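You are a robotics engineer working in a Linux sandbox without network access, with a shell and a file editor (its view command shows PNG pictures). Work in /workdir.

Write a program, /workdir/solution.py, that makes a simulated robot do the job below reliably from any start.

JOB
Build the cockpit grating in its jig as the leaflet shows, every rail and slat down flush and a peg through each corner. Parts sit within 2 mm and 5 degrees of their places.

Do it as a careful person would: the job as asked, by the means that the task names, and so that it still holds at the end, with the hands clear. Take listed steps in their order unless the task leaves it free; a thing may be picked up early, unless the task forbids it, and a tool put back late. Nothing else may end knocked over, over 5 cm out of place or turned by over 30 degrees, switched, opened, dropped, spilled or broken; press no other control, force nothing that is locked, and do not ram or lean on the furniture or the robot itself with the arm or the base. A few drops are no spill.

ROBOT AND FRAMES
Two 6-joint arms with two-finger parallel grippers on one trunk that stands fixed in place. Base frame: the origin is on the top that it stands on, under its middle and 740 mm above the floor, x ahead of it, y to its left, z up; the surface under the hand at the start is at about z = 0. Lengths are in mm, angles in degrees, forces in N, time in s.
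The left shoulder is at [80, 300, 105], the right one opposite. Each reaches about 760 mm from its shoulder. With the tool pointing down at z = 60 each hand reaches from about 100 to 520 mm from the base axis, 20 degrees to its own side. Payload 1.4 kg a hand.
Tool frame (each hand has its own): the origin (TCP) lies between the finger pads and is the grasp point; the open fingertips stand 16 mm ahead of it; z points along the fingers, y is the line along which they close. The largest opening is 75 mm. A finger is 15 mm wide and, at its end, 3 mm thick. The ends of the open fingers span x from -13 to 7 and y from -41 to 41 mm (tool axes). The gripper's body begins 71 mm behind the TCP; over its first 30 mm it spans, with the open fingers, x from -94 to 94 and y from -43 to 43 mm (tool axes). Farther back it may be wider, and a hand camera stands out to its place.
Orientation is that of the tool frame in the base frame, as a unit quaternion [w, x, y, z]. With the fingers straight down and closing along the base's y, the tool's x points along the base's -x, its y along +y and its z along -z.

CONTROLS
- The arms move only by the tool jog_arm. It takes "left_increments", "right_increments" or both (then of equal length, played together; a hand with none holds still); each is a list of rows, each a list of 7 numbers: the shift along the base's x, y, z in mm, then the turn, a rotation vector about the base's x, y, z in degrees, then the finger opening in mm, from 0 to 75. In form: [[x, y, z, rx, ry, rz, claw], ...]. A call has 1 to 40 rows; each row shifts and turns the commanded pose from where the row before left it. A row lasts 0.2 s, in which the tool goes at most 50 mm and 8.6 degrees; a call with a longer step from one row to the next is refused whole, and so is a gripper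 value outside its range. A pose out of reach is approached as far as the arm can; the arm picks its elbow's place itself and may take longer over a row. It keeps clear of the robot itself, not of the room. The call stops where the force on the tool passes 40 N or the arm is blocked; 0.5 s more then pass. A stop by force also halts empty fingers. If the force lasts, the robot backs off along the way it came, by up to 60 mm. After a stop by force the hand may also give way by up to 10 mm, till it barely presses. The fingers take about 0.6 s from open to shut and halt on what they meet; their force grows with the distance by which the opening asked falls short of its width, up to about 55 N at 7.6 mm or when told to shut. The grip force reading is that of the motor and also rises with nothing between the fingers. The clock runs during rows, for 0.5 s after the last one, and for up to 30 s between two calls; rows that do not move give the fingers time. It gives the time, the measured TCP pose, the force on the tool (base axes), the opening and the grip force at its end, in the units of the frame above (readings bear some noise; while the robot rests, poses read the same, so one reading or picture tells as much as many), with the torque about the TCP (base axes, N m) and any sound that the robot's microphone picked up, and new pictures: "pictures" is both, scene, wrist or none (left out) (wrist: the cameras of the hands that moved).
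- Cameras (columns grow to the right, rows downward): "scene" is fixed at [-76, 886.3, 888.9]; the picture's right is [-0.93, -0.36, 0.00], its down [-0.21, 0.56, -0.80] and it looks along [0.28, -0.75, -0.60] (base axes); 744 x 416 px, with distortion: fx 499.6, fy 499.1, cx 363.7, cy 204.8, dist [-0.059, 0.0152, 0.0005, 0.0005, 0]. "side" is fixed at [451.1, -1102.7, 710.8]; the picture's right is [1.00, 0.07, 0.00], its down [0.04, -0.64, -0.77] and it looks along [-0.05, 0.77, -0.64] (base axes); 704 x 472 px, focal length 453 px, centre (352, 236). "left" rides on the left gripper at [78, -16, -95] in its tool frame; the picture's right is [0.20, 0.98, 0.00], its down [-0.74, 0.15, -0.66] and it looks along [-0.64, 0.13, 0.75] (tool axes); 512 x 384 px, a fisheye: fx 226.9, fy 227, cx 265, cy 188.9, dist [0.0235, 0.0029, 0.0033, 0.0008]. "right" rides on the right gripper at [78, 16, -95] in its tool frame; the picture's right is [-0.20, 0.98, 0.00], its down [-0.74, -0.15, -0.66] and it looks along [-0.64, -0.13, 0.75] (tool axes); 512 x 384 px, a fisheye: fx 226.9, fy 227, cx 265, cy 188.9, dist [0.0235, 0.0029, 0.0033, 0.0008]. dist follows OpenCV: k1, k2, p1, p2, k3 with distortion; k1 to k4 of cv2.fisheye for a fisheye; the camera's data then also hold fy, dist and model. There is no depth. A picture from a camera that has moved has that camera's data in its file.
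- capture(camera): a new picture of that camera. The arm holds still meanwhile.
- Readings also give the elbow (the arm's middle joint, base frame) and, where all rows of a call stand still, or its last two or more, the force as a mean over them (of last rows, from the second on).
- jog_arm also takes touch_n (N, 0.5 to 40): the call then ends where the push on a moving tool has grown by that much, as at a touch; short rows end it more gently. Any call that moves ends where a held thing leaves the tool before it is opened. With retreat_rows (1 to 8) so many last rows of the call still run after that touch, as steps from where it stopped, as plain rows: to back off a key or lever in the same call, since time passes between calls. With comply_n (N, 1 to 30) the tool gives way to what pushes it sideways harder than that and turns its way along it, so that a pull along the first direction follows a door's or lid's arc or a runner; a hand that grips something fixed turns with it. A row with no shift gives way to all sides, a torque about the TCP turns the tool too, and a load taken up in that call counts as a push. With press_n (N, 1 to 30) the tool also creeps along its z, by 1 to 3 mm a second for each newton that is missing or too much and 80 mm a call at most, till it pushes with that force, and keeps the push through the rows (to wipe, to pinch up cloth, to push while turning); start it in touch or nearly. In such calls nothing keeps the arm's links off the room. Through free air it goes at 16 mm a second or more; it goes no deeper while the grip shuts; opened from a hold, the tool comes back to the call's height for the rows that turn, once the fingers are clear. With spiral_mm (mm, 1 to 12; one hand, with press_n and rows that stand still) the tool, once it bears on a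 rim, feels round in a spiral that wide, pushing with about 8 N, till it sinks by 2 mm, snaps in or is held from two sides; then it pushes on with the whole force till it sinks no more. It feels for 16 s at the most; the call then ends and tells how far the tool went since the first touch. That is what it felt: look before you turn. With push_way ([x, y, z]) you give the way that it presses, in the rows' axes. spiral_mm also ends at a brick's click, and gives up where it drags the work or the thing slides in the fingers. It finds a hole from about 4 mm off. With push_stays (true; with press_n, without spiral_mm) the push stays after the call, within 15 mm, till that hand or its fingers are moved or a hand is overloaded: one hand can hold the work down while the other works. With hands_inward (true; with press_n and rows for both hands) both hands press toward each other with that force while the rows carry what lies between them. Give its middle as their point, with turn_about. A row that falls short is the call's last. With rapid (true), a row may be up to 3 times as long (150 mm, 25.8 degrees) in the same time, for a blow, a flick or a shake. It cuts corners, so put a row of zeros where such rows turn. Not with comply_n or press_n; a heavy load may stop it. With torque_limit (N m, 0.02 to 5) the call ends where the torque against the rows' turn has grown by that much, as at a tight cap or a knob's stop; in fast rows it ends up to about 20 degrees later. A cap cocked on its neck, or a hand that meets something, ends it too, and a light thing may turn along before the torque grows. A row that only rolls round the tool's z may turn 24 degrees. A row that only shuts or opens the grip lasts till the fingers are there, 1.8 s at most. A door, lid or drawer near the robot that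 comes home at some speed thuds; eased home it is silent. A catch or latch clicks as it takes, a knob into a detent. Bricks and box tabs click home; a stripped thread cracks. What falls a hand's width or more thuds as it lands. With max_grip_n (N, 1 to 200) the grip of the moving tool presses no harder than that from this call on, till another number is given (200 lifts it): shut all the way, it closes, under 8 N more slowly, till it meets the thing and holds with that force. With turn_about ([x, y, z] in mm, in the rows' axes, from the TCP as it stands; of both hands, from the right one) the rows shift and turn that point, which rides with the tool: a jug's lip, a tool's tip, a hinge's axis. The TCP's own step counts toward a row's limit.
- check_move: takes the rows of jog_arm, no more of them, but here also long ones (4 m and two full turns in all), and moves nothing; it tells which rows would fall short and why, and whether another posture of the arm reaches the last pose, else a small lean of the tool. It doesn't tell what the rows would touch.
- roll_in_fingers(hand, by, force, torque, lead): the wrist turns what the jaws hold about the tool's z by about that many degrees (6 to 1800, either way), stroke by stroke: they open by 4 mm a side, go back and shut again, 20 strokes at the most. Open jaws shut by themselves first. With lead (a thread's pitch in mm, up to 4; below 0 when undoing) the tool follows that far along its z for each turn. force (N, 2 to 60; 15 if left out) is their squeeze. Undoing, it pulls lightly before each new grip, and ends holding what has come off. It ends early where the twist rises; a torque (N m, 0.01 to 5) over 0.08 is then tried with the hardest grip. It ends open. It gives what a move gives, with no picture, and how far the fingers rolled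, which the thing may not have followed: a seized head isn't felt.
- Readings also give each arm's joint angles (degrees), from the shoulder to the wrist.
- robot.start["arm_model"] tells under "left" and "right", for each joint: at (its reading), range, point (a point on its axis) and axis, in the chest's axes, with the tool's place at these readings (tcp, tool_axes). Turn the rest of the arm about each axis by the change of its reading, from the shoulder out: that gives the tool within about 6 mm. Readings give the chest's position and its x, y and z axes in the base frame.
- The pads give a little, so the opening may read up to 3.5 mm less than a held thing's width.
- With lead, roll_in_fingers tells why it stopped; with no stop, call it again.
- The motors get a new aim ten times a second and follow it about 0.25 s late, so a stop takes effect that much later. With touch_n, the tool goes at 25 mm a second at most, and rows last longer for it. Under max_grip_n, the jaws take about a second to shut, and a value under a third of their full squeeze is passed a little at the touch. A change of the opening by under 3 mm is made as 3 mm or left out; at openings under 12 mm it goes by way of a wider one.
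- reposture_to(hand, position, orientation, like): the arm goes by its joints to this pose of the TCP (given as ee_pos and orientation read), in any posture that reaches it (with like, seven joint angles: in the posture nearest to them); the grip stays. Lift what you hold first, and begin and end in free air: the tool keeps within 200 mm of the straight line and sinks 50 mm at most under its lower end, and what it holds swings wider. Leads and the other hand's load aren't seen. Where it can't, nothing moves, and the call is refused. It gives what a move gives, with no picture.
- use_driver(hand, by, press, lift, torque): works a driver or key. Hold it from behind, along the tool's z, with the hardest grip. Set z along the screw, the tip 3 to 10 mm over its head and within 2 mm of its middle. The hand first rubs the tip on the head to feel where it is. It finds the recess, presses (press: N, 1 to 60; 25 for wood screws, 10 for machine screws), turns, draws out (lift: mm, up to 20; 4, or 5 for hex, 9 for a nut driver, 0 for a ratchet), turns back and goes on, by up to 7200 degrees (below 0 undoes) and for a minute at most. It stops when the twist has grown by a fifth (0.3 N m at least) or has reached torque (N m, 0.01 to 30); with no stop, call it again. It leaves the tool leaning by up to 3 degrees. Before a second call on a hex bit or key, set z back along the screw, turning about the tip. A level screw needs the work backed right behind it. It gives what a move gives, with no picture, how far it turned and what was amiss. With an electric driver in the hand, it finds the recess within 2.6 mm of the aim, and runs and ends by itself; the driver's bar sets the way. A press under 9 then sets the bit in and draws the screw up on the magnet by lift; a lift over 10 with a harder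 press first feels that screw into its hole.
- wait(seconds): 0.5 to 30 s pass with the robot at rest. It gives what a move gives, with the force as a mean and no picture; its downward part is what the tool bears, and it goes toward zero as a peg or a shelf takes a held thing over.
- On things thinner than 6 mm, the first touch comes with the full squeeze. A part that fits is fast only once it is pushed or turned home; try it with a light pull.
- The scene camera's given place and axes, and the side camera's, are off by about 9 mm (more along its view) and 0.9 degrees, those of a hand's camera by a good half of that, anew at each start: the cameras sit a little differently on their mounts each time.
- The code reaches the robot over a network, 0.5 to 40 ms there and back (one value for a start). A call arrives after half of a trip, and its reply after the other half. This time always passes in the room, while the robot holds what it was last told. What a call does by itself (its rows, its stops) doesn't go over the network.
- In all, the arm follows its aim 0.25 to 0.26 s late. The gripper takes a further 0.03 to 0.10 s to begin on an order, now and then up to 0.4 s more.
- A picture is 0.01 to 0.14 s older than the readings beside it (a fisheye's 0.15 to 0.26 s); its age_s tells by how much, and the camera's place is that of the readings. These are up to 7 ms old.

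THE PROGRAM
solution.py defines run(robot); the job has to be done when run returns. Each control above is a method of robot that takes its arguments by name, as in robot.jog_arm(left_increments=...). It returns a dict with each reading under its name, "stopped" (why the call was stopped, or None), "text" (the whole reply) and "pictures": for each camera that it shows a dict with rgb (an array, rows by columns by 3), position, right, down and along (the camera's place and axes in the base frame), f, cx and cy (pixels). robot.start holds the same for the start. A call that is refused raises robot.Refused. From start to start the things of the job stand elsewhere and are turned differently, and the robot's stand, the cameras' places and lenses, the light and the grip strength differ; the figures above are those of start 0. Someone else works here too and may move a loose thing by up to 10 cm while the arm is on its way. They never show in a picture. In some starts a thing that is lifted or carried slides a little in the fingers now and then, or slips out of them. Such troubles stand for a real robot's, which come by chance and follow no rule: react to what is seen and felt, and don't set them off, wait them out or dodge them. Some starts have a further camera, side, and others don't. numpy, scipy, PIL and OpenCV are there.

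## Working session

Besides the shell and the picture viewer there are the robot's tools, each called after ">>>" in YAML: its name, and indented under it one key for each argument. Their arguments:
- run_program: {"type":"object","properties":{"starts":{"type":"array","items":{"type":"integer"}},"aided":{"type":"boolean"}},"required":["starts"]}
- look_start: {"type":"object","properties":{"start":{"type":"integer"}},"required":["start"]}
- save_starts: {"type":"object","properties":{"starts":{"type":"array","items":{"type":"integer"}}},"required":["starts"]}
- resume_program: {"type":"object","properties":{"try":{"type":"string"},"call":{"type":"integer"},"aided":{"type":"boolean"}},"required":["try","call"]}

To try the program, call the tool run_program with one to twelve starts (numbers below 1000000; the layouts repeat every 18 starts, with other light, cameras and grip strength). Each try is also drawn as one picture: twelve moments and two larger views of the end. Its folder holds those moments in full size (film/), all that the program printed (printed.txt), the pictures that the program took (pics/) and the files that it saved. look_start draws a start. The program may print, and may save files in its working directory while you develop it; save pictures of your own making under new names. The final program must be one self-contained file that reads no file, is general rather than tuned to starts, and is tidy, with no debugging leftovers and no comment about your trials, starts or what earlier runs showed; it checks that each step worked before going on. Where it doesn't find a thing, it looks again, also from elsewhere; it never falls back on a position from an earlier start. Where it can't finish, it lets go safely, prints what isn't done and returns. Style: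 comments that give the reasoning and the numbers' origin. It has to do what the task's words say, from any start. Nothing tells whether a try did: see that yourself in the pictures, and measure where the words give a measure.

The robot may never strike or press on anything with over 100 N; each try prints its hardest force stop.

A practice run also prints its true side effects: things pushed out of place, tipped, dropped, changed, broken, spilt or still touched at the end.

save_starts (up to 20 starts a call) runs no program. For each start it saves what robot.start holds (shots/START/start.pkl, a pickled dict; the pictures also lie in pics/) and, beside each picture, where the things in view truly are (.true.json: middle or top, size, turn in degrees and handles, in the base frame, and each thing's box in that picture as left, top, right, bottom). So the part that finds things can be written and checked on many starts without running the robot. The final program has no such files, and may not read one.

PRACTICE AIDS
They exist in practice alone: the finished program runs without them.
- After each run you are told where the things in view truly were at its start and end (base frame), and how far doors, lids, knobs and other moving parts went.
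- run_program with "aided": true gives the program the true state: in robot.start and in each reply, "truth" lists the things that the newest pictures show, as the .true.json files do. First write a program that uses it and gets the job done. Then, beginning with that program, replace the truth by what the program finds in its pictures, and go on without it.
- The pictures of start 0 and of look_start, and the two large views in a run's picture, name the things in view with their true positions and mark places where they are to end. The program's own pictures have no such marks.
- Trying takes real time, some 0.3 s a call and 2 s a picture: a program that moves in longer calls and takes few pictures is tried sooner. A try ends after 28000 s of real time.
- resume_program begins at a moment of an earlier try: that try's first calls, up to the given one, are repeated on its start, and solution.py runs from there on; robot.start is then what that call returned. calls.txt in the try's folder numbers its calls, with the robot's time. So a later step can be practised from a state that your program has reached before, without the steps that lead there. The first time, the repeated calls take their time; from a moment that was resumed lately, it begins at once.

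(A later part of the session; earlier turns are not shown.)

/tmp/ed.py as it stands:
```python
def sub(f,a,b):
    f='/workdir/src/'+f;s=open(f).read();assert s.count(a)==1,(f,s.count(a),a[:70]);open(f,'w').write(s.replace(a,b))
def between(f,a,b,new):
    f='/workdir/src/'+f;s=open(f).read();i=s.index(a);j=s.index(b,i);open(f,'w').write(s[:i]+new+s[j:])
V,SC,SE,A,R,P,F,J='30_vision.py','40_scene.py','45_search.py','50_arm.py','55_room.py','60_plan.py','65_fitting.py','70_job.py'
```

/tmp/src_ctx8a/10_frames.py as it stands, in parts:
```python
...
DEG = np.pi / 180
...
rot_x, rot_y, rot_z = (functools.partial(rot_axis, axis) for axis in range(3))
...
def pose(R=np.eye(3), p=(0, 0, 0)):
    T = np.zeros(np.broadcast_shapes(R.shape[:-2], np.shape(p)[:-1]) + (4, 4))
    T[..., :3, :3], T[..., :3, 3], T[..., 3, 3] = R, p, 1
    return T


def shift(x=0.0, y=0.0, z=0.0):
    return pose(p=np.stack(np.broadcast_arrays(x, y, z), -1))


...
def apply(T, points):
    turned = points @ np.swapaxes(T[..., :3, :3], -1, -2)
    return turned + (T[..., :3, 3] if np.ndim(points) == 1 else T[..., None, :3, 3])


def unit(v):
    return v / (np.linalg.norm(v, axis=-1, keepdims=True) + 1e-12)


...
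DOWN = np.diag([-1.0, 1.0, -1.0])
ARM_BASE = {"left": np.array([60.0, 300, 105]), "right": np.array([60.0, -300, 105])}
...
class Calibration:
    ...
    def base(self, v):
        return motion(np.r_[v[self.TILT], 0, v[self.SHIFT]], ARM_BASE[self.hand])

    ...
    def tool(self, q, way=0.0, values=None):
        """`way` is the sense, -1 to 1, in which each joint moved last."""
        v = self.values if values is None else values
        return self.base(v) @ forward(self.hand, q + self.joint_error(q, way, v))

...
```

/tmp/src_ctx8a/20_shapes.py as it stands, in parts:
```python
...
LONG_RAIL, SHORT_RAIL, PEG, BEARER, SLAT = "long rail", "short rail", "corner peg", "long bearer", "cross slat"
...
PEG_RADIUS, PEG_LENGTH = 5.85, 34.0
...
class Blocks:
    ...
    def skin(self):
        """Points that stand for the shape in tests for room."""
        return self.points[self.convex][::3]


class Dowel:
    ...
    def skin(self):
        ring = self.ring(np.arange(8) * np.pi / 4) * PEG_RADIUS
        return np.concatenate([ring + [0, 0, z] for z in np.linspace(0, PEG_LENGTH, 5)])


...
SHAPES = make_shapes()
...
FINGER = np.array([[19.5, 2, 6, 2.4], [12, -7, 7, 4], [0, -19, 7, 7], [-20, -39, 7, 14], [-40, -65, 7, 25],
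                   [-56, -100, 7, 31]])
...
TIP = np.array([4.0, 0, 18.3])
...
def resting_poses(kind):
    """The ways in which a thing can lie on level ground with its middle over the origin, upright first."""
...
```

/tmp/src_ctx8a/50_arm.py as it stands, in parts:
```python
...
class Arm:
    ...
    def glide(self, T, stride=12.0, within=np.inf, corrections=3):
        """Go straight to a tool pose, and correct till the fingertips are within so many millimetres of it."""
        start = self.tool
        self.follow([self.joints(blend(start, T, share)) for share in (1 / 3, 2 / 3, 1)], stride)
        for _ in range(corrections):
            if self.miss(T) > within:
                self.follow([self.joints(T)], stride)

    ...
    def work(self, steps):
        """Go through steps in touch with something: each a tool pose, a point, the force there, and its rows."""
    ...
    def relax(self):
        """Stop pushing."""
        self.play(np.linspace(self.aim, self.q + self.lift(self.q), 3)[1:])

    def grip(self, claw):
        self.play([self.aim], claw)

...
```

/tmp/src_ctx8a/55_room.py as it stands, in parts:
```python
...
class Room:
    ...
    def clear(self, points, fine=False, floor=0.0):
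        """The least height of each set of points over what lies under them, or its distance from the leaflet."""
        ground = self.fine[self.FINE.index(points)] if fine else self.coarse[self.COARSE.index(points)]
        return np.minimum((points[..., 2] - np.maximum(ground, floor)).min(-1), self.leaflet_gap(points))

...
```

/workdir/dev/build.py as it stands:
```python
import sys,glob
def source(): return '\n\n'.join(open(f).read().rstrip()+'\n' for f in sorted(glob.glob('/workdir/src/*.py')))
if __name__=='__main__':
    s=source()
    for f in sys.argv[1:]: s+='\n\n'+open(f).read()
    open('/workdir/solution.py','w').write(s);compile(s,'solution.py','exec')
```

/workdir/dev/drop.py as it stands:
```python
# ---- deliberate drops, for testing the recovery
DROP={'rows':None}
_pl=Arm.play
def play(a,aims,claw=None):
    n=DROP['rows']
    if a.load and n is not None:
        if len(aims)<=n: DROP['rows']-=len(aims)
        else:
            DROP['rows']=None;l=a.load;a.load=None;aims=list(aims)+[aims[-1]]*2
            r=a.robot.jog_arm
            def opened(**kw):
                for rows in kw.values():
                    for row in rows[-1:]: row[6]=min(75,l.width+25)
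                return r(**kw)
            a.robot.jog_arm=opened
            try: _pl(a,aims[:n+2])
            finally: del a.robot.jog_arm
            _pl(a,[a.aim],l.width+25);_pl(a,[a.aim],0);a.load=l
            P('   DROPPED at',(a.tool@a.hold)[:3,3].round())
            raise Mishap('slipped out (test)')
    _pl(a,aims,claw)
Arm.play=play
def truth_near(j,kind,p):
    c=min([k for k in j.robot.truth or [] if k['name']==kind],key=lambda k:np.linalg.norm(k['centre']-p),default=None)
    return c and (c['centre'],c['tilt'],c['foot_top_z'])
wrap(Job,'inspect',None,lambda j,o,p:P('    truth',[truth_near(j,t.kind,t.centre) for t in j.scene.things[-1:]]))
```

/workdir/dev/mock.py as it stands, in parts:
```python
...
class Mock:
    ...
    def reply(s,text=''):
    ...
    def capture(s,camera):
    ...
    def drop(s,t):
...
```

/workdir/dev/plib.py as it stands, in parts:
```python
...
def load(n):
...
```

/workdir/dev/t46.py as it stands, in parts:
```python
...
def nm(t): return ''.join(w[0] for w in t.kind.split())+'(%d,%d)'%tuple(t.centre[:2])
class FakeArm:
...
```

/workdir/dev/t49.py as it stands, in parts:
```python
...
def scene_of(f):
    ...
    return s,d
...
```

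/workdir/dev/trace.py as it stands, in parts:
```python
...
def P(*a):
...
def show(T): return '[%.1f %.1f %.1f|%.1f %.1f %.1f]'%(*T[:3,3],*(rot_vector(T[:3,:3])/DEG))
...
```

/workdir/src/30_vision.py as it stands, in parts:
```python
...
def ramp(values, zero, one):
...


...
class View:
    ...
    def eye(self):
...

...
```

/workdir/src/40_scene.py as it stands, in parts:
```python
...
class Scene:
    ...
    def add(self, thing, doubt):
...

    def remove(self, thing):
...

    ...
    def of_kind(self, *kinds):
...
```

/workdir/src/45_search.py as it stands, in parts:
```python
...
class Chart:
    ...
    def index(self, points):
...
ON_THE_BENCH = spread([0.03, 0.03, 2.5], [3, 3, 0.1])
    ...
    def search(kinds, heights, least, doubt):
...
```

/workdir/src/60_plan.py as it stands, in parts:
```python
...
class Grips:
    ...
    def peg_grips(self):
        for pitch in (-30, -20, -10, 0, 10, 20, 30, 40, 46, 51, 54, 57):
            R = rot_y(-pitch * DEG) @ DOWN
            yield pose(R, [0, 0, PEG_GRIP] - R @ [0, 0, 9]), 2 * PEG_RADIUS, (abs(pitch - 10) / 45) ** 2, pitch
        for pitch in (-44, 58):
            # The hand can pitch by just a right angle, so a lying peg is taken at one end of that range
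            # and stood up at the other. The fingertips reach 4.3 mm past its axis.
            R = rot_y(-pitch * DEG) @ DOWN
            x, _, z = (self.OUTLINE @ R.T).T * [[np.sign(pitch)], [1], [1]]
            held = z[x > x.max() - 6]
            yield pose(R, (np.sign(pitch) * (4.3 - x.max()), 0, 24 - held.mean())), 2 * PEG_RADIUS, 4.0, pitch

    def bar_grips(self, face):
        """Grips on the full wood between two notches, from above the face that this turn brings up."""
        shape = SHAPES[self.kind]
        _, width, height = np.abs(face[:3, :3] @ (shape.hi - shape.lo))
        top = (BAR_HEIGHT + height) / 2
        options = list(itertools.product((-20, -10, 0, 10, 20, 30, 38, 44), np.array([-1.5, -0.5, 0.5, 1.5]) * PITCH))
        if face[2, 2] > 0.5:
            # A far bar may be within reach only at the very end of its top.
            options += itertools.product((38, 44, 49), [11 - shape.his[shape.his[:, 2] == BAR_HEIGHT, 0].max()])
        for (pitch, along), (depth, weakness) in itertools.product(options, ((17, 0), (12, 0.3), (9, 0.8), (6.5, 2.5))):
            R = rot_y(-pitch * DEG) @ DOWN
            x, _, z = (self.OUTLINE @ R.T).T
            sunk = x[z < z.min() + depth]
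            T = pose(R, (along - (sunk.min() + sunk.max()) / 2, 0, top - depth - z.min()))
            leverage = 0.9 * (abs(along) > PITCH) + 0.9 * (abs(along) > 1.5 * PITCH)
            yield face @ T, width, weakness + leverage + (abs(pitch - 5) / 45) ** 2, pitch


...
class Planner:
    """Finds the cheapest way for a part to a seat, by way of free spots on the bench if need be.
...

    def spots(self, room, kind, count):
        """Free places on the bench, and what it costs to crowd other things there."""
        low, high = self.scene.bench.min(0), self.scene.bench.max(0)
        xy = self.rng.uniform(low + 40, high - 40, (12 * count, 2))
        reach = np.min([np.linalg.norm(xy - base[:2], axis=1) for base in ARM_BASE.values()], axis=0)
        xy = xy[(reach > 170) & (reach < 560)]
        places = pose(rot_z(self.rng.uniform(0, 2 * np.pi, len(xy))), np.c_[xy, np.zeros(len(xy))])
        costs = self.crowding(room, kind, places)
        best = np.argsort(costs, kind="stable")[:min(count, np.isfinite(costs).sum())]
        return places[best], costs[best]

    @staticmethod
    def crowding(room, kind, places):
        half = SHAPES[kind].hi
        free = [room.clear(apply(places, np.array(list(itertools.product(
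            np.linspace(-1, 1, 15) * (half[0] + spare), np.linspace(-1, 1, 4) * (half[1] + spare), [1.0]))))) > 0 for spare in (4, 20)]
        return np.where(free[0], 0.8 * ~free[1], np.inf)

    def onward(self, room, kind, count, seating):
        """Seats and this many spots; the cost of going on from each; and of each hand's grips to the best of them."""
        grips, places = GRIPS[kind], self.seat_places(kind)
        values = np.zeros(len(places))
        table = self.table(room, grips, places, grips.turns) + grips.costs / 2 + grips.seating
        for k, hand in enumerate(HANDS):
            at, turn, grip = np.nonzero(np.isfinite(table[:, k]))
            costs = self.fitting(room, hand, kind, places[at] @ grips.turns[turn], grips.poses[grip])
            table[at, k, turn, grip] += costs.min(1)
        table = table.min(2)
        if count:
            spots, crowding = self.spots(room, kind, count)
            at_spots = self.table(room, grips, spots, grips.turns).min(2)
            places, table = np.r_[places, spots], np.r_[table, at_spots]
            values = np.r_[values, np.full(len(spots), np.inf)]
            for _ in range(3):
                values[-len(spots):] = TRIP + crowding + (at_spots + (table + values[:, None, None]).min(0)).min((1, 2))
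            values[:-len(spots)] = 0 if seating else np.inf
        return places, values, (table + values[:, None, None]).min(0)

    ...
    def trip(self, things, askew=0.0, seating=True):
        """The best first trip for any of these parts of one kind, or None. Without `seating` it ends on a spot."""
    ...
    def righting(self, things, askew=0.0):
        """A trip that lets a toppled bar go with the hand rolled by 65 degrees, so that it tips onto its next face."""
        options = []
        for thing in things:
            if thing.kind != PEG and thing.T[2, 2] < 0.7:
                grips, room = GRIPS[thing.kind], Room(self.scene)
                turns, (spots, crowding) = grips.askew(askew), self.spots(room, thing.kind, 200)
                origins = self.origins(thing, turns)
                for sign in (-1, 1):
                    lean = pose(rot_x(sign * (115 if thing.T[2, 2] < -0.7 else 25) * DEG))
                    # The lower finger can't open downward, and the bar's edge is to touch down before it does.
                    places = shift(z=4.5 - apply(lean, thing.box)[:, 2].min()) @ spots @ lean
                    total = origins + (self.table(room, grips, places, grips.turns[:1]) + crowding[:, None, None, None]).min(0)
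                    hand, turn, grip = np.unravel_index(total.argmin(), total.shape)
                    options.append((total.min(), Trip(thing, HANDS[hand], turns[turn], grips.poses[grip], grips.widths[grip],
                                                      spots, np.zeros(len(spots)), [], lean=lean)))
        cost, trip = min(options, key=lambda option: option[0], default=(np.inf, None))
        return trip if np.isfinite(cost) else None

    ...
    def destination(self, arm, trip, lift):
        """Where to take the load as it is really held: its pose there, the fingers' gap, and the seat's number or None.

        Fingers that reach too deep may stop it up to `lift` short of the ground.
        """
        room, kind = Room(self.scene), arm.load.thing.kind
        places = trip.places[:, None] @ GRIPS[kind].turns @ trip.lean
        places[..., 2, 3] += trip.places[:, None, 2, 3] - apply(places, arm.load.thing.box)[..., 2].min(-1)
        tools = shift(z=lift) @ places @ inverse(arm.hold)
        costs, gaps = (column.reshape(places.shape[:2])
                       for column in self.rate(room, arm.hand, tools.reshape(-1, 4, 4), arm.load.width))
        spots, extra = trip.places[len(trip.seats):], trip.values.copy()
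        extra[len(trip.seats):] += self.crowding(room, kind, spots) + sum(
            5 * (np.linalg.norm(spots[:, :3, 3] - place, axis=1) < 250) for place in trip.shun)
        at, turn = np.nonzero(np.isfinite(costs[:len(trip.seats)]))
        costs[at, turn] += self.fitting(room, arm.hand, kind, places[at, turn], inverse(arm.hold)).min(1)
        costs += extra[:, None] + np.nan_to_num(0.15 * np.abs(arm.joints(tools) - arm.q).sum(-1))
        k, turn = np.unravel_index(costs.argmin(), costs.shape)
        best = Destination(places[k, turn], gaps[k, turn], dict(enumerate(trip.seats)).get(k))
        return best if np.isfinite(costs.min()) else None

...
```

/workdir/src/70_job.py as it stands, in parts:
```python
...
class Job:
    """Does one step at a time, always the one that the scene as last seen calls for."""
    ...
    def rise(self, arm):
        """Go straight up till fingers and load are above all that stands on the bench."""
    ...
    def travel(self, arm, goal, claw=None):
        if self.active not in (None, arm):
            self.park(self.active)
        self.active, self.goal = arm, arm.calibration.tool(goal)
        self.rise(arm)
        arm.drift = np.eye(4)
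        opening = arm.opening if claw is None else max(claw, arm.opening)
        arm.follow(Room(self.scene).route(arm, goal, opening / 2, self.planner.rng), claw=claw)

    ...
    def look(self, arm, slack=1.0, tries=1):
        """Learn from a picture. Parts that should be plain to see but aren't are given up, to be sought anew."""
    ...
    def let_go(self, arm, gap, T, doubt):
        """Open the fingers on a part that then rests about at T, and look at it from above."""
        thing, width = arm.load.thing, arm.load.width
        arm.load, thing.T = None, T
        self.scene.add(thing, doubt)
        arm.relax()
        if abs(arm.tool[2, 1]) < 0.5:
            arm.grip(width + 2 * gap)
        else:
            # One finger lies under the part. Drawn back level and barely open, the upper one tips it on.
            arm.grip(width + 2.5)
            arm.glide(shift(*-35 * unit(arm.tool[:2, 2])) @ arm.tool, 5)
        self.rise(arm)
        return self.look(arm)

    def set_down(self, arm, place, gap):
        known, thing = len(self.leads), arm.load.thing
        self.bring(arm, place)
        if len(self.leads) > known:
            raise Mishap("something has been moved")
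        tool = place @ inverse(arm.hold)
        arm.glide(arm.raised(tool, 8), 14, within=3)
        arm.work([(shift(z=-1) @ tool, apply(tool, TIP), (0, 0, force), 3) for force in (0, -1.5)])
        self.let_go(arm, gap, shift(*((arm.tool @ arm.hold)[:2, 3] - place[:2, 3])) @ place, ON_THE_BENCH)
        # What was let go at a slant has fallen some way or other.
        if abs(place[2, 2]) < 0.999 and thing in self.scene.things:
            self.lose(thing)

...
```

```bash
cd /workdir && for n in 8 12 16; do echo "== $n"; grep -v "look\|glide\|gripped\|MISHAP.*slipped\|LOST\|TEST\|TRIAL\|INSPECT\|last\|thud\|DROPPED\|SETDOWN" runs/030_start$n/out.txt | sed 's/spots.*//; s/tip \[[^]]*\]//; s/absent {} //; s/<run_path>.Mishap://' | python -c "
import sys,re
o=''
for l in sys.stdin:
    if 'BAD' in l: m=re.search(r'BAD (\S+).*\], (\d+), \[',l);o+=' BAD %s tilt%s'%(m[1],m[2]) if m else l
    elif 'FETCH' in l: o+=' F'+l.split()[0]
    elif 'RESULT' in l: o+=' '+l.replace('bad [] absent []','ok')
    else: o+=' '+l.strip()[:100]
print(o)"; done; tail -5 runs/030_start5/out.txt | cut -c1-200; grep -n "DROPPED" runs/030_start5/out.txt
```

```text
== 8
 #50 t85 SURVEYED leads [] fingers [] F#50 truth [([158.0, -771.0, 10.0], 0, [0.0, 20.0])] RESULT 0 ok
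 F#70 truth [([-14.0, -697.0, 10.0], 0, [0.0, 20.0])] RESULT 1 ok
 F#89 truth [([278.0, 401.0, 10.0], 0, [0.0, 20.0])] RESULT 2 ok
 F#112 truth [([21.0, -605.0, 13.0], 148, [0.0, 27.0])] BAD cs(15,-604) tilt148 F#136 truth [([496.0, 182.0, 10.0], 90, [0.0, 20.0])] BAD cs(482,185) tilt90 F#161 truth [([580.0, 346.0, 10.0], 0, [0.0, 20.0])] RESULT 3 ok
 F#184 truth [([510.0, 167.0, 10.0], 90, [0.0, 20.0])] BAD cs(497,170) tilt90 F#206 truth [([595.0, 258.0, 10.0], 0, [0.0, 20.0])] RESULT 4 ok
 F#230 truth [([374.0, 211.0, 10.0], 0, [0.0, 20.0])] RESULT 5 ok
 F#252 truth [([260.0, -790.0, 10.0], 0, [0.0, 20.0])] RESULT 6 ok
 F#273 truth [([-108.0, -564.0, 10.0], 90, [0.0, 20.0])] BAD lb(-115,-564) tilt90 F#292 truth [([448.0, -469.0, 10.0], 0, [0.0, 20.0])] RESULT 7 ok
 F#317 truth [([303.0, 374.0, 16.0], 90, [0.0, 32.0])] BAD sr(289,376) tilt90 F#337 truth [([515.0, 110.0, 10.0], 0, [0.0, 20.0])] RESULT 8 ok
 F#361 #376 t925 END cpu 183 mem 543 open {'long rail': [0, 1], 'short rail': [0, 1], 'corner peg': [0, 1, 
== 12
 #50 t85 SURVEYED leads [] fingers [] F#50 truth [([404.0, 297.0, 10.0], 0, [0.0, 20.0])] RESULT 0 ok
 F#69 truth [([558.0, 298.0, 10.0], 0, [0.0, 20.0])] RESULT 1 ok
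 F#89 truth [([118.0, -702.0, 10.0], 90, [0.0, 20.0])] BAD cs(111,-703) tilt90 F#112 truth [([326.0, -699.0, 10.0], 0, [0.0, 20.0])] RESULT 2 ok
 F#138 truth [([501.0, 219.0, 10.0], 180, [0.0, 20.0])] BAD lb(506,211) tilt180 F#158 truth [([600.0, 326.0, 10.0], 90, [0.0, 20.0])] BAD lb(607,318) tilt90 F#183 truth [([372.0, 293.0, 10.0], 0, [0.0, 20.0])] RESULT 3 ok
 F#211 truth [([158.0, 8.0, 89.0], 66, [75.0, 103.0])] BAD cs(158,-17) tilt66 F#233 truth [([120.0, 138.0, 10.0], 90, [0.0, 20.0])] BAD cs(124,137) tilt90 F#258 truth [([222.0, -678.0, 10.0], 0, [0.0, 20.0])] RESULT 4 ok
 F#286 truth [([333.0, 76.0, 10.0], 0, [0.0, 20.0])] RESULT 5 ok
 F#306 truth [([70.0, -685.0, 10.0], 0, [0.0, 20.0])] RESULT 6 ok
 F#326 truth [([276.0, 328.0, 10.0], 90, [0.0, 20.0])] BAD lb(282,324) tilt90 F#347 truth [([528.0, 225.0, 10.0], 0, [0.0, 20.0])] RESULT 7 ok
 F#371 truth [([114.0, -497.0, 10.0], 0, [0.0, 20.0])] RESULT 8 ok
 F#391 #407 t936 END cpu 186 mem 575 open {'long rail': [0, 1], 'short rail': [0, 1], 'corner peg': [0, 1, 
== 16
 #50 t86 SURVEYED leads [] fingers [] F#50 truth [([226.0, -786.0, 10.0], 0, [0.0, 20.0])] RESULT 0 ok
 F#71 truth [([60.0, -580.0, 10.0], 180, [0.0, 20.0])] BAD sr(53,-579) tilt180 F#91 !! 99 stopped in row 8 (right hand): the held thing left the tool; the commanded pose is now the mea truth [([26.0, -610.0, 10.0], 0, [0.0, 20.0])] RESULT 1 ok
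 F#105 truth [([323.0, -543.0, 10.0], 180, [0.0, 20.0])] BAD sr(317,-543) tilt180 F#125 SLIDE [-0.3 -0.1 2.1|0.1 -2.7 0.0] truth [([127.0, -537.0, 10.0], 180, [0.0, 20.0])] BAD sr(120,-536) tilt180 F#150 SLIDE [-0.2 -0.2 1.2|-0.2 3.1 -0.1] truth [([296.0, 332.0, 10.0], 180, [0.0, 20.0])] BAD sr(291,332) tilt180 F#178 truth [([489.0, 307.0, 10.0], 0, [0.0, 20.0])] BAD sr(285,193) tilt180 F#202 truth [([108.0, 34.0, 10.0], 180, [0.0, 20.0])] BAD sr(103,34) tilt180 F#226 truth [([255.0, 386.0, 10.0], 180, [0.0, 20.0])] BAD sr(251,386) tilt180 F#248 truth [([422.0, 112.0, 10.0], 0, [0.0, 20.0])] RESULT 2 bad ['sr(249,189)'] absent []
 #271 t635 END cpu 144 mem 563 open {'long rail': [0, 1], 'short rail': [0, 1], 'corner peg': [0, 1, 
    absent {'long rail': 1} last ['cp(567,-554)[567.7 -554.1 0.0|-0.0 -0.0 17.5]']
    truth [([576.0, -549.0, 17.0], 0, [0.0, 34.0])]
#100 t213 SURVEYED absent {'long rail': 1} leads [] fingers []
RESULT 0 bad [] absent ['long rail']
#100 t213 END cpu 40 mem 299 open {'long rail': [0, 1], 'short rail': [0, 1], 'corner peg': [0, 1, 2, 3], 'long bearer': [0, 1, 2], 'cross slat': [0, 1, 2, 3, 4]}
```

```bash
cd /workdir && cat dev/o.py dev/mont.py; ls runs/030_start0/o00[89]*.jpg runs/030_start1/o018*.jpg runs/030_start2/o021*.jpg runs/030_start3/o010*.jpg | xargs -n1 basename | tr '\n' ' '; ls runs/030_start0/pics | head -3; python dev/mont.py /tmp/a.png 2 runs/030_start0/o0088.jpg runs/030_start1/o0182.jpg runs/030_start2/o0212.jpg runs/030_start3/o0108.jpg
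```

```text
import sys,cv2,numpy as np
run=sys.argv[1];ims=[cv2.imread('/workdir/runs/%s/o%04d.jpg'%(run,int(n))) for n in sys.argv[2:]]
while len(ims)%2 and len(ims)>1: ims.append(ims[0]*0)
cv2.imwrite('/tmp/a.png',np.vstack([np.hstack(ims[k:k+2]) for k in range(0,len(ims),2)]))
import sys,cv2,numpy as np
def mont(files,dst,cols=3,w=620,labels=None):
    ims=[]
    for i,f in enumerate(files):
        im=cv2.imread(f) if isinstance(f,str) else f
        im=cv2.resize(im,(w,int(im.shape[0]*w/im.shape[1])),interpolation=cv2.INTER_AREA if w<im.shape[1] else cv2.INTER_CUBIC)
        if labels: cv2.putText(im,str(labels[i]),(5,18),0,0.6,(0,255,255),2)
        ims.append(im)
    h=max(i.shape[0] for i in ims)
    rows=(len(ims)+cols-1)//cols
    out=np.zeros((rows*h,cols*w,3),np.uint8)
    for i,im in enumerate(ims): out[i//cols*h:i//cols*h+im.shape[0],i%cols*w:i%cols*w+w]=im
    cv2.imwrite(dst,out)
o0081.jpg o0086.jpg o0089.jpg o0092.jpg o0095.jpg o0097.jpg o0099.jpg o0180.jpg o0182.jpg o0211.jpg o0213.jpg o0215.jpg o0218.jpg o0104.jpg o0106.jpg o0108.jpg 000_left.json
000_left.png
000_right.json
```

```bash
cd /workdir && python dev/o.py . 2>/dev/null; python - <<'EOF'
import cv2,numpy as np
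ims=[cv2.imread('/workdir/runs/030_start%s.jpg'%s) for s in ('0/o0086','1/o0180','2/o0211','3/o0104')]
cv2.imwrite('/tmp/a.png',np.vstack([np.hstack([i[:400] for i in ims[:2]]),np.hstack([i[:400] for i in ims[2:]])]))
EOF
```

```text
(no output)
```

View /tmp/a.png

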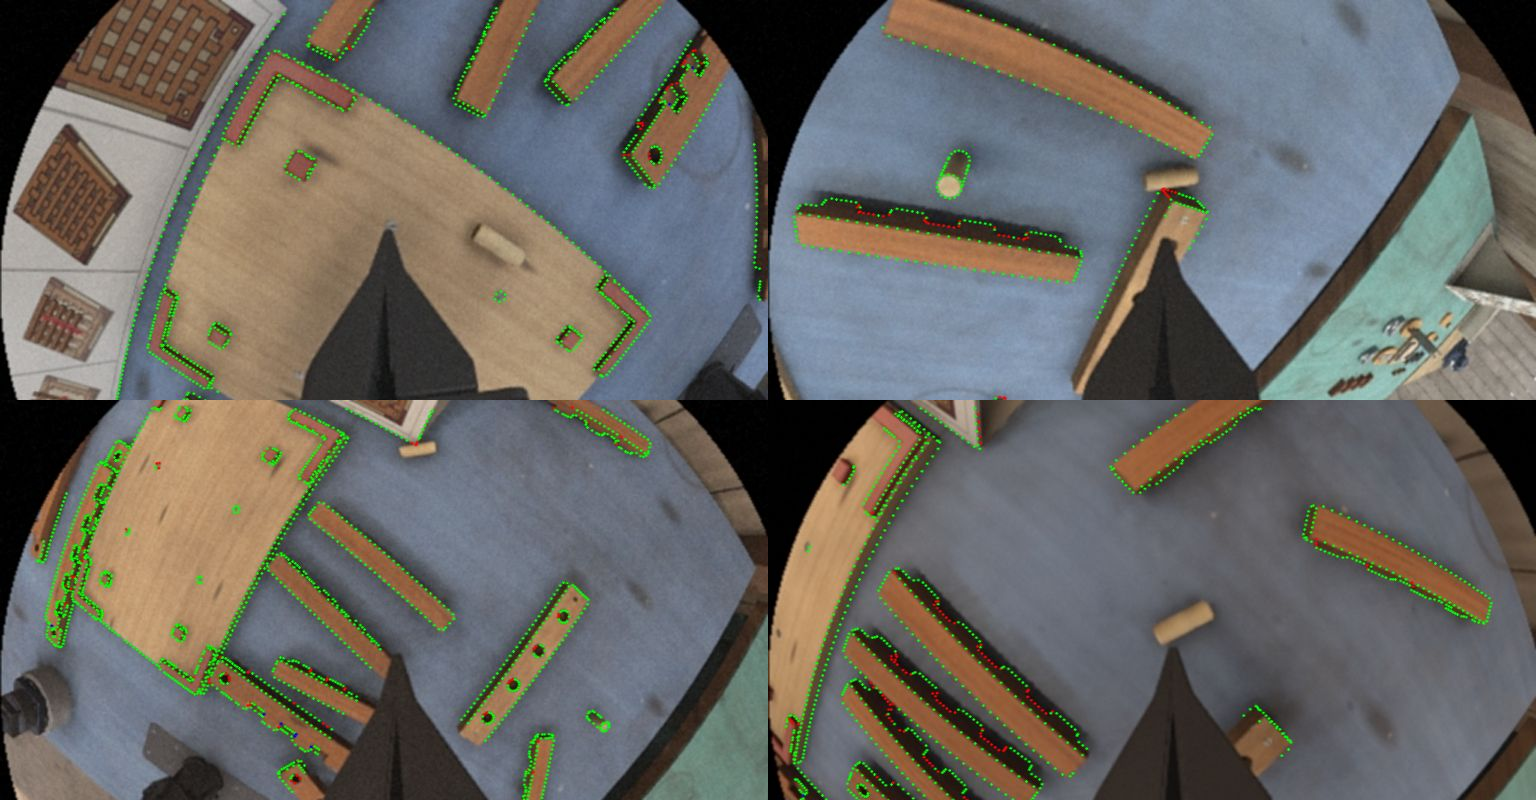

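```bash
cd /workdir && awk '/^#125/,/^#150/' runs/030_start16/out.txt | cut -c1-170; sed -n '136,143p' runs/030_start16/calls.txt | cut -c1-220; ls runs/030_start16/o01[34]*.jpg | xargs -n1 basename | tr '\n' ' '
```

```text
#125 t296 FETCH sr(317,-543) right tip [-17.7  -0.   10.5] tilt 11 askew 3 spots 98 q [-48.  20.  12. -44.  -9. -51.]
    look 127 drift 0.18 0.4  ['cs(218,-787)0.52/84']
    look 129 drift 0.20 0.4  
    glide miss 0.5 
    gripped 31.1
    look 134 drift 0.12 0.3 hold [-0.5 -0.1 0.3|0.3 -0.5 -0.3] 0.91/65 
#134 t322 SETDOWN [138.5 -534.1 23.0|-71.5 -106.6 67.9] 3.5
    SLIDE [-0.3 -0.1 2.1|0.1 -2.7 0.0]
    look 136 drift 0.13 0.0 hold [-1.2 -0.2 2.3|0.7 -3.1 -0.4] 0.70/65 ['cs(456,-707)0.53/38']
    look 143 drift 0.19 0.6  ['cs(456,-707)0.53/49', 'sr(132,-535)0.32/48']
   #143 t338 LOST sr(132,-535)
#143 t338 INSPECT [ 132.3 -535.2   18.7]
    look 145 drift 0.15 0.6  
    look 148 drift 0.12 0.5  
    look 150 drift 0.15 0.3  
    absent {} last ['sr(120,-536)[120.5 -536.6 20.5|-100.6 -148.8 1.0]']
    truth [([127.0, -537.0, 10.0], 180, [0.0, 20.0])]
  BAD sr(120,-536) [120.5 -536.6 20.5|-100.6 -148.8 1.0] ([127.0, -537.0, 10.0], 180, [0.0, 20.0])
#150 t359 FETCH sr(120,-536) right tip [27.   0.  10.8] tilt 1 askew -1 spots 94 q [-75.   3.  34. -40.  -3.   6.]
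136 327.5 s capture
137 329.7 s jog_arm
138 331.5 s jog_arm
139 332.4 s jog_arm
140 333.7 s jog_arm
141 336.4 s jog_arm
142 338.4 s jog_arm
143 338.4 s capture
o0134.jpg o0136.jpg o0143.jpg o0145.jpg o0148.jpg 
```

```bash
cd /workdir && cat > dev/z.py <<'EOF'
exec(open('/workdir/dev/drop.py').read())
RESUME='030_start16/state_134.pkl'
def let_go(j,arm,gap,T,doubt):
    th=arm.load.thing;w=arm.load.width
    def note(s):
        j.robot.capture(camera=arm.hand);c=truth_near(j,th.kind,T[:3,3]);t=arm.tool
        P('  ##',s,c,'tip',apply(t,TIP),'roll %.1f'%(np.arcsin(t[2,1])/DEG),'open',arm.opening,arm.reply[arm.hand+'_contact_force'])
    P('hold',show(arm.hold),'low',apply(arm.tool@arm.hold,th.box)[:,2].min());note('pressed');arm.load=None
    arm.relax();note('relaxed');arm.grip(w+2.5);note('open');t=arm.tool
    for d in (4,8,12,18,35): arm.glide(shift(*-d*unit(t[:2,2]))@t,5);note(d)
    raise KeyboardInterrupt
Job.let_go=let_go
EOF
python dev/build.py dev/trace.py dev/z.py; ls runs/030_start16/state_134.pkl
```

```text
runs/030_start16/state_134.pkl
```

>>> resume_program:
  try: "030_start16"
  call: 134
  aided: true

```text
start 16: the program ran to its end; ended at 342 s after 19 calls; force stops 0; side effects: grating slat is still touched; picture: runs/031_start16/film.png
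truly, at the start (base frame, mm): long rail middle [361.0, -26.0, 10.0], turned -175.0 degrees; long rail middle [394.0, 48.0, 10.0], turned 0.0 degrees; short rail middle [254.0, -457.0, 10.0], turned -89.0 degrees; short rail middle [338.0, -458.0, 10.0], turned 87.0 degrees; corner peg middle [587.0, -472.0, 17.0], turned 38.0 degrees; corner peg middle [335.0, -643.0, 17.0], turned 96.0 degrees; corner peg middle [518.0, -338.0, 17.0], turned -32.0 degrees; corner peg middle [458.0, -533.0, 17.0], turned -171.0 degrees; long bearer middle [417.0, 99.0, 10.0], turned 0.0 degrees; long bearer middle [416.0, 173.0, 10.0], turned 17.0 degrees; long bearer middle [488.0, 301.0, 10.0], turned 167.0 degrees; cross slat middle [464.0, -707.0, 10.0], turned -34.0 degrees; cross slat middle [177.0, -371.0, 10.0], turned 99.0 degrees; cross slat middle [431.0, -423.0, 10.0], turned 59.0 degrees; cross slat middle [530.0, -462.0, 10.0], turned 89.0 degrees; cross slat middle [662.0, -527.0, 10.0], turned -117.0 degrees
truly, at the end (base frame, mm): long rail middle [361.0, -26.0, 10.0], turned -175.0 degrees; long rail middle [394.0, 48.0, 10.0], turned 0.0 degrees; short rail middle [126.0, -537.0, 10.0], turned 112.0 degrees; short rail middle [26.0, -610.0, 10.0], turned -42.0 degrees; corner peg middle [587.0, -472.0, 17.0], turned 38.0 degrees; corner peg middle [335.0, -643.0, 17.0], turned 96.0 degrees; corner peg middle [518.0, -338.0, 17.0], turned -32.0 degrees; corner peg middle [458.0, -533.0, 17.0], turned -171.0 degrees; long bearer middle [417.0, 99.0, 10.0], turned 0.0 degrees; long bearer middle [416.0, 173.0, 10.0], turned 17.0 degrees; long bearer middle [488.0, 301.0, 10.0], turned 167.0 degrees; cross slat middle [464.0, -707.0, 10.0], turned -34.0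 degrees; cross slat middle [177.0, -371.0, 10.0], turned 99.0 degrees; cross slat middle [431.0, -423.0, 10.0], turned 59.0 degrees; cross slat middle [226.0, -786.0, 10.0], turned 154.0 degrees; cross slat middle [662.0, -527.0, 10.0], turned -117.0 degrees
stopped by tracer
```

```bash
cd /workdir && cat runs/031_start16/out.txt | cut -c1-200
```

```text
#134 t0 SETDOWN [138.5 -534.1 23.0|-71.5 -106.6 67.9] 3.5
    SLIDE [-1.3 -0.2 2.8|0.0 -2.4 -0.1]
    look 136 drift 0.14 0.1 hold [-2.0 -0.4 3.2|0.1 -2.9 -0.3] 0.75/59 ['cs(456,-707)0.52/41']
hold [17.4 -0.5 9.2|0.2 7.1 -0.3] low -2.3161507572175672
  ## pressed ([137.0, -532.0, 18.0], 114, [0.0, 37.0]) tip [ 137.1 -548.5   17.6] roll -65.1 open 31.1 [0.3, 0.6, 1.9]
  ## relaxed ([137.0, -532.0, 18.0], 114, [0.0, 37.0]) tip [ 137.5 -548.7   17.8] roll -65.0 open 31.1 [-1.3, 0.6, 0.9]
  ## open ([126.0, -537.0, 10.0], 180, [0.0, 20.0]) tip [ 137.  -549.5   19.2] roll -65.4 open 34.2 [-1.6, 0.4, 0.4]
  ## 4 ([126.0, -537.0, 10.0], 180, [0.0, 20.0]) tip [ 142.  -548.1   17.4] roll -65.1 open 34.2 [-1.1, -0.1, 1.4]
  ## 8 ([126.0, -537.0, 10.0], 180, [0.0, 20.0]) tip [ 145.7 -546.3   19.4] roll -65.1 open 34.2 [-0.6, 0.2, 0.8]
  ## 12 ([126.0, -537.0, 10.0], 180, [0.0, 20.0]) tip [ 149.  -543.8   18.7] roll -65.4 open 34.2 [-1.6, 0.6, 0.9]
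  ## 18 ([126.0, -537.0, 10.0], 180, [0.0, 20.0]) tip [ 153.  -540.1   19.4] roll -65.5 open 34.2 [-1.8, 0.3, 0.6]
  ## 35 ([126.0, -537.0, 10.0], 180, [0.0, 20.0]) tip [ 167.8 -531.8   20. ] roll -65.6 open 34.2 [-2.1, -0.6, 0.3]
#153 t341 END cpu 1 mem 253 open {'long rail': [0, 1], 'short rail': [0, 1], 'corner peg': [0, 1, 2, 3], 'long bearer': [0, 1, 2], 'cross slat': [0, 1, 2, 3, 4]}
```

```bash
cd /workdir && sed -i "s/arm.grip(w+2.5);note('open');t=arm.tool/t=arm.tool\n    for c in (w-7,w-3.8,w-.6,w+2.5): arm.grip(c);note(c)/" dev/z.py && python dev/build.py dev/trace.py dev/z.py
```

```text
(no output)
```

>>> resume_program:
  try: "030_start16"
  call: 134
  aided: true

```text
start 16: the program ran to its end; ended at 345 s after 25 calls; force stops 0; side effects: none; picture: runs/032_start16/film.png
truly, at the start (base frame, mm): long rail middle [361.0, -26.0, 10.0], turned -175.0 degrees; long rail middle [394.0, 48.0, 10.0], turned 0.0 degrees; short rail middle [254.0, -457.0, 10.0], turned -89.0 degrees; short rail middle [338.0, -458.0, 10.0], turned 87.0 degrees; corner peg middle [587.0, -472.0, 17.0], turned 38.0 degrees; corner peg middle [335.0, -643.0, 17.0], turned 96.0 degrees; corner peg middle [518.0, -338.0, 17.0], turned -32.0 degrees; corner peg middle [458.0, -533.0, 17.0], turned -171.0 degrees; long bearer middle [417.0, 99.0, 10.0], turned 0.0 degrees; long bearer middle [416.0, 173.0, 10.0], turned 17.0 degrees; long bearer middle [488.0, 301.0, 10.0], turned 167.0 degrees; cross slat middle [464.0, -707.0, 10.0], turned -34.0 degrees; cross slat middle [177.0, -371.0, 10.0], turned 99.0 degrees; cross slat middle [431.0, -423.0, 10.0], turned 59.0 degrees; cross slat middle [530.0, -462.0, 10.0], turned 89.0 degrees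; cross slat middle [662.0, -527.0, 10.0], turned -117.0 degrees
truly, at the end (base frame, mm): long rail middle [361.0, -26.0, 10.0], turned -175.0 degrees; long rail middle [394.0, 48.0, 10.0], turned 0.0 degrees; short rail middle [126.0, -541.0, 10.0], turned 112.0 degrees; short rail middle [26.0, -610.0, 10.0], turned -42.0 degrees; corner peg middle [587.0, -472.0, 17.0], turned 38.0 degrees; corner peg middle [335.0, -643.0, 17.0], turned 96.0 degrees; corner peg middle [518.0, -338.0, 17.0], turned -32.0 degrees; corner peg middle [458.0, -533.0, 17.0], turned -171.0 degrees; long bearer middle [417.0, 99.0, 10.0], turned 0.0 degrees; long bearer middle [416.0, 173.0, 10.0], turned 17.0 degrees; long bearer middle [488.0, 301.0, 10.0], turned 167.0 degrees; cross slat middle [464.0, -707.0, 10.0], turned -34.0 degrees; cross slat middle [177.0, -371.0, 10.0], turned 99.0 degrees; cross slat middle [431.0, -423.0, 10.0], turned 59.0 degrees; cross slat middle [226.0, -786.0, 10.0], turned 154.0 degrees; cross slat middle [662.0, -527.0, 10.0], turned -117.0 degrees
stopped by tracer
```

```bash
cd /workdir && grep "##" runs/032_start16/out.txt | cut -c1-200; ls runs/032_start16/pics | tr '\n' ' '
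```

```text
  ## pressed ([138.0, -536.0, 18.0], 113, [0.0, 37.0]) tip [ 136.5 -552.6   16.8] roll -64.7 open 31.1 [-0.8, 0.5, 2.5]
  ## relaxed ([138.0, -536.0, 18.0], 113, [0.0, 37.0]) tip [ 136.5 -552.8   17.1] roll -64.7 open 31.1 [-0.1, 0.3, -1.6]
  ## 24.99999999999997 ([138.0, -536.0, 18.0], 113, [0.0, 37.0]) tip [ 136.5 -552.8   17. ] roll -64.7 open 31.1 [0.4, -1.1, -0.7]
  ## 28.19999999999997 ([138.0, -536.0, 18.0], 113, [0.0, 37.0]) tip [ 136.5 -552.8   17. ] roll -64.8 open 31.4 [0.3, -0.3, 0.2]
  ## 31.39999999999997 ([134.0, -538.0, 18.0], 125, [-1.0, 37.0]) tip [ 135.9 -553.4   19.5] roll -65.3 open 32.2 [-0.7, -0.7, 1.5]
  ## 34.49999999999997 ([126.0, -541.0, 10.0], 180, [0.0, 20.0]) tip [ 136.  -553.4   19.3] roll -65.3 open 35.3 [-0.5, 0.4, 0.5]
  ## 4 ([126.0, -541.0, 10.0], 180, [0.0, 20.0]) tip [ 140.8 -552.    17.5] roll -65.0 open 35.3 [-1.9, -0.3, 0.7]
  ## 8 ([126.0, -541.0, 10.0], 180, [0.0, 20.0]) tip [ 145.2 -548.1   17.4] roll -64.3 open 35.3 [-1.6, -1.1, -0.1]
  ## 12 ([126.0, -541.0, 10.0], 180, [0.0, 20.0]) tip [ 147.5 -546.5   18.1] roll -64.5 open 35.3 [-1.8, 0.0, 0.7]
  ## 18 ([126.0, -541.0, 10.0], 180, [0.0, 20.0]) tip [ 151.  -543.3   17.5] roll -64.7 open 35.3 [-2.2, -0.2, 0.2]
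  ## 35 ([126.0, -541.0, 10.0], 180, [0.0, 20.0]) tip [ 165.1 -534.1   17.5] roll -65.0 open 35.3 [-2.1, 0.7, 1.0]
164_right.json 164_right.png 166_right.json 166_right.png 169_right.json 169_right.png 171_right.json 171_right.png 173_right.json 173_right.png 175_right.json 175_right.png 177_right.json 177_right.png 179_right.json 179_right.png 181_right.json 181_right.png 184_right.json 184_right.png 186_right.json 186_right.png 188_right.json 188_right.png 190_right.json 190_right.png 
```

```bash
cd /workdir && python - <<'EOF'
s=open('dev/z.py').read()
s=s[:s.index("    arm.relax();note")]+"""    t=arm.tool;arm.work([(t,apply(t,TIP),(0,0,-3),3)]);note('3N');arm.grip(w+2.5);note('open')
    for d in (6,12,35): u=shift(*-d*unit(t[:2,2]))@t;arm.work([(u,apply(u,TIP),(0,0,-2),3)]);note(d)
    j.rise(arm);note('up')
    raise KeyboardInterrupt
Job.let_go=let_go
"""
open('dev/z.py','w').write(s)
EOF
python dev/build.py dev/trace.py dev/z.py
```

```text
(no output)
```

>>> resume_program:
  try: "030_start16"
  call: 134
  aided: true

```text
start 16: the program ran to its end; ended at 339 s after 17 calls; force stops 0; side effects: none; picture: runs/033_start16/film.png
truly, at the start (base frame, mm): long rail middle [361.0, -26.0, 10.0], turned -175.0 degrees; long rail middle [394.0, 48.0, 10.0], turned 0.0 degrees; short rail middle [254.0, -457.0, 10.0], turned -89.0 degrees; short rail middle [338.0, -458.0, 10.0], turned 87.0 degrees; corner peg middle [587.0, -472.0, 17.0], turned 38.0 degrees; corner peg middle [335.0, -643.0, 17.0], turned 96.0 degrees; corner peg middle [518.0, -338.0, 17.0], turned -32.0 degrees; corner peg middle [458.0, -533.0, 17.0], turned -171.0 degrees; long bearer middle [417.0, 99.0, 10.0], turned 0.0 degrees; long bearer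 middle [416.0, 173.0, 10.0], turned 17.0 degrees; long bearer middle [488.0, 301.0, 10.0], turned 167.0 degrees; cross slat middle [464.0, -707.0, 10.0], turned -34.0 degrees; cross slat middle [177.0, -371.0, 10.0], turned 99.0 degrees; cross slat middle [431.0, -423.0, 10.0], turned 59.0 degrees; cross slat middle [530.0, -462.0, 10.0], turned 89.0 degrees; cross slat middle [662.0, -527.0, 10.0], turned -117.0 degrees
truly, at the end (base frame, mm): long rail middle [361.0, -26.0, 10.0], turned -175.0 degrees; long rail middle [394.0, 48.0, 10.0], turned 0.0 degrees; short rail middle [144.0, -534.0, 16.0], turned 112.0 degrees; short rail middle [26.0, -610.0, 10.0], turned -42.0 degrees; corner peg middle [587.0, -472.0, 17.0], turned 38.0 degrees; corner peg middle [335.0, -643.0, 17.0], turned 96.0 degrees; corner peg middle [518.0, -338.0, 17.0], turned -32.0 degrees; corner peg middle [458.0, -533.0, 17.0], turned -171.0 degrees; long bearer middle [417.0, 99.0, 10.0], turned 0.0 degrees; long bearer middle [416.0, 173.0, 10.0], turned 17.0 degrees; long bearer middle [488.0, 301.0, 10.0], turned 167.0 degrees; cross slat middle [464.0, -707.0, 10.0], turned -34.0 degrees; cross slat middle [177.0, -371.0, 10.0], turned 99.0 degrees; cross slat middle [431.0, -423.0, 10.0], turned 59.0 degrees; cross slat middle [226.0, -786.0, 10.0], turned 154.0 degrees; cross slat middle [662.0, -527.0, 10.0], turned -117.0 degrees
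stopped by tracer
```

```bash
cd /workdir && grep "##" runs/033_start16/out.txt | cut -c1-200
```

```text
  ## pressed ([138.0, -536.0, 18.0], 113, [0.0, 37.0]) tip [ 136.6 -552.9   16.8] roll -64.7 open 31.1 [2.2, -0.5, 2.7]
  ## 3N ([138.0, -536.0, 18.0], 113, [0.0, 37.0]) tip [ 136.9 -552.2   16.2] roll -64.7 open 31.1 [-0.2, -0.7, 3.5]
  ## open ([139.0, -536.0, 18.0], 108, [0.0, 36.0]) tip [ 137.  -551.9   16. ] roll -64.7 open 33.9 [0.2, -1.2, 4.2]
  ## 6 ([141.0, -535.0, 18.0], 104, [0.0, 36.0]) tip [ 141.2 -550.1   16.2] roll -64.6 open 33.9 [-3.2, -0.2, 2.6]
  ## 12 ([144.0, -534.0, 16.0], 90, [0.0, 32.0]) tip [ 146.6 -547.3   16.4] roll -64.8 open 33.9 [-3.9, 0.7, 2.9]
  ## 35 ([144.0, -534.0, 16.0], 90, [0.0, 32.0]) tip [ 164.8 -534.3   16.4] roll -65.1 open 33.9 [-2.1, -1.4, 1.9]
  ## up ([144.0, -534.0, 16.0], 90, [0.0, 32.0]) tip [ 167.2 -530.5   56.5] roll -63.8 open 34.2 [0.0, -0.3, -1.2]
```

```bash
cd /workdir && cat > /tmp/e1.py <<'EOF'
exec(open('/tmp/ed.py').read())
between(J,'''        arm.relax()
        if abs(arm.tool[2, 1]) < 0.5:''','''        self.rise(arm)
        return self.look(arm)''','''        if abs(arm.tool[2, 1]) < 0.5:
            arm.relax()
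            arm.grip(width + 2 * gap)
        else:
            # One finger lies under the part, and would tip it back if it rose. So the hand bears
            # down, opens a little and is drawn back level, while the upper finger tips the part on.
            start, end = arm.tool, shift(*-35 * unit(arm.tool[:2, 2])) @ arm.tool
            arm.work([(start, apply(start, TIP), (0, 0, -3), 3)])
            arm.grip(width + 2.5)
            arm.work([(end, apply(end, TIP), (0, 0, -2), 9)])
''')
sub(J,"if abs(place[2, 2]) < 0.999 and","if 0.001 < abs(place[2, 2]) < 0.999 and")
between(P,"        for pitch in (-44, 58):","    def bar_grips",'''        # The hand can pitch by just a right angle, so a lying peg can be stood up only if it is taken at
        # one end of that range, -44 or 58. With the other grips it is laid where there is room for that.
        # The fingertips reach 4.3 mm past its axis.
        for pitch in (-44, 58, 75, 95, 115):
            R = rot_y(-pitch * DEG) @ DOWN
            x, _, z = (self.OUTLINE @ R.T).T * [[np.sign(pitch)], [1], [1]]
            held = z[x > x.max() - 6]
            yield pose(R, (np.sign(pitch) * (4.3 - x.max()), 0, 24 - held.mean())), 2 * PEG_RADIUS, 4.0, pitch
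        # One that has rolled against something is taken by its two ends.
        yield pose(np.eye(3)[[2, 0, 1]], (4.3 - FINGER[0, 0], -TIP[0], PEG_LENGTH / 2)), PEG_LENGTH, 4.5, 90

''')
between(P,"    def spots(self","    def onward",'''    def spots(self, room, kind, count):
        """Free places on the bench, and what it costs to be near other things or near its edge there."""
        low, high = self.scene.bench.min(0), self.scene.bench.max(0)
        xy = self.rng.uniform(low + 40, high - 40, (12 * count, 2))
        reach = np.min([np.linalg.norm(xy - base[:2], axis=1) for base in ARM_BASE.values()], axis=0)
        xy = xy[(reach > 170) & (reach < 560)]
        places = pose(rot_z(self.rng.uniform(0, 2 * np.pi, len(xy))), np.c_[xy, np.zeros(len(xy))])
        if kind == PEG:
            places[::3] = places[::3] @ resting_poses(PEG)[1]
        costs = self.crowding(room, kind, places) + ramp(np.minimum(xy - low, high - xy).min(1), 150, 40)
        best = np.argsort(costs, kind="stable")[:min(count, np.isfinite(costs).sum())]
        return places[best], costs[best]

    @staticmethod
    def crowding(room, kind, places):
        shape, free = SHAPES[kind], []
        shares = np.array(list(itertools.product(*(np.linspace(0, 1, n) for n in (15, 4, 3)))))
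        for spare in (4, 20):
            points = apply(places, shape.lo - spare + shares * (shape.hi - shape.lo + 2 * spare))
            free.append(room.clear(points * [1, 1, 0] + [0, 0, 1]) > 0)
        return np.where(free[0], 0.8 * ~free[1], np.inf)

''')
sub(P,"spots, np.zeros(len(spots)), [], lean=lean)","spots, crowding, [], lean=lean)")
sub(P,'''        places[..., 2, 3] += trip.places[:, None, 2, 3] - apply(places, arm.load.thing.box)[..., 2].min(-1)
''','''        skin = SHAPES[kind].skin()
        places[..., 2, 3] += apply(trip.places[:, None], skin)[..., 2].min(-1) - apply(places, skin)[..., 2].min(-1)
''')
EOF
python /tmp/e1.py; cat dev/rl.py dev/lib.py
cat > /tmp/d.py <<'EOF'
__name__='x'
exec(open('/workdir/dev/t46.py').read());exec(open('/workdir/dev/t49.py').read().split('\n',1)[1])
import glob
for r,n in ((1,182),(2,212),(3,108),(0,355)):
    f=min(glob.glob('/workdir/runs/030_start%d/state_*.pkl'%r),key=lambda f:(int(f.split('_')[-1][:-4])<n-2,abs(int(f.split('_')[-1][:-4])-n)))
    s,d=scene_of(f.split('runs/')[1])
    for t in s.of_kind(PEG):
        if abs(t.T[2,2])<.7:
          for k in range(3):
            p=Planner(s);t0=time.time();tr=p.trip([t],seating=False)
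            if not tr: print(r,nm(t),'none');break
            tool=t.T@tr.turn@tr.grip;s.remove(t);a=FakeArm(s,tr.hand,tr);c=p.destination(a,tr,2)
            print(r,nm(t),'w',tr.width,'tilt %.0f'%(np.arccos(-tool[2,2])/DEG),'->',c.place[:3,3].round(),c.place[2,2].round(2),'%ds'%(time.time()-t0))
            t.T=c.place;s.add(t,ON_THE_BENCH)
            if abs(t.T[2,2])>.9: break
EOF
python /tmp/d.py
```

```text
"""replay of logged looks"""
exec(open('/workdir/dev/lib.py').read())
import types,os
_t=open('/workdir/dev/trace.py').read()
exec(_t[_t.index('def show'):_t.index('class Counter')]);exec(_t[_t.index('def thaw'):_t.index('def wrap')])
START=pickle.load(open('/workdir/shots/0/start.pkl','rb'))
def job(path):
    d=pickle.load(open(path,'rb'));d['P']=d['P'].astype(float)
    j=Job(types.SimpleNamespace(start=START));thaw(j,d);return j,d
def looks(run): return sorted(int(f.split('_')[-1][:-4]) for f in glob.glob('/workdir/runs/%s/look_*.pkl'%run))
def picture(run,n,hand):
    caps=[int(l.split()[0]) for l in open('/workdir/runs/%s/calls.txt'%run) if 'capture' in l]
    fs=sorted([f[:-5] for f in glob.glob('/workdir/runs/%s/pics/*.json'%run) if '/000_' not in f],key=lambda f:int(f.split('/')[-1].split('_')[0]))
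    assert len(fs)==len(caps),(len(fs),len(caps));f=fs[caps.index(n)];assert hand in f
    p=json.load(open(f+'.json'));p['rgb']=cv2.imread(f+'.png')[:,:,::-1].copy();return p
def replay(run,n):
    j,d=job('/workdir/runs/%s/look_%d.pkl'%(run,n));a=j.arms[d['hand']]
    return j,d,a,View(picture(run,n,a.hand),a.calibration,a.q,a.way,a.opening)
def to_true(j,truth):
    """rigid map from my frame to the true one"""
    A,B=[],[]
    for t in j.scene.of_kind(*SEATS):
        k=min([k for k in truth if k['name']==t.kind],key=lambda k:np.linalg.norm(k['centre']-t.centre),default=None)
        if k and np.linalg.norm((k['centre']-t.centre))<17: A.append(t.centre[:2]);B.append(k['centre'][:2])
    if len(A)<3: return None
    A,B=np.array(A),np.array(B);a,b=A-A.mean(0),B-B.mean(0)
    th=np.arctan2((a[:,0]*b[:,1]-a[:,1]*b[:,0]).sum(),(a*b).sum());R=rot_z(th)
    return pose(R,np.r_[B.mean(0),0]-R@np.r_[A.mean(0),0])
import sys,glob,pickle,json,time
sys.path.insert(0,'/workdir/dev')
for _f in sorted(glob.glob('/workdir/src/*.py')): exec(compile(open(_f).read(),_f,'exec'))
np.set_printoptions(precision=2,suppress=True,linewidth=200)
from mont import mont
def overlay(view,m,s=2):
    im=cv2.resize(view.rgb[:,:,::-1],None,fx=s,fy=s,interpolation=cv2.INTER_CUBIC)
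    if m is not None:
        for (u,v),w,e in zip(m.uv,m.weight,m.telling):
            cv2.circle(im,(int((u+.5)*s*8-4),int((v+.5)*s*8-4)),8,(0,255,0) if w>.3 else (0,0,255) if e else (255,0,0),-1,cv2.LINE_AA,3)
    return im
```

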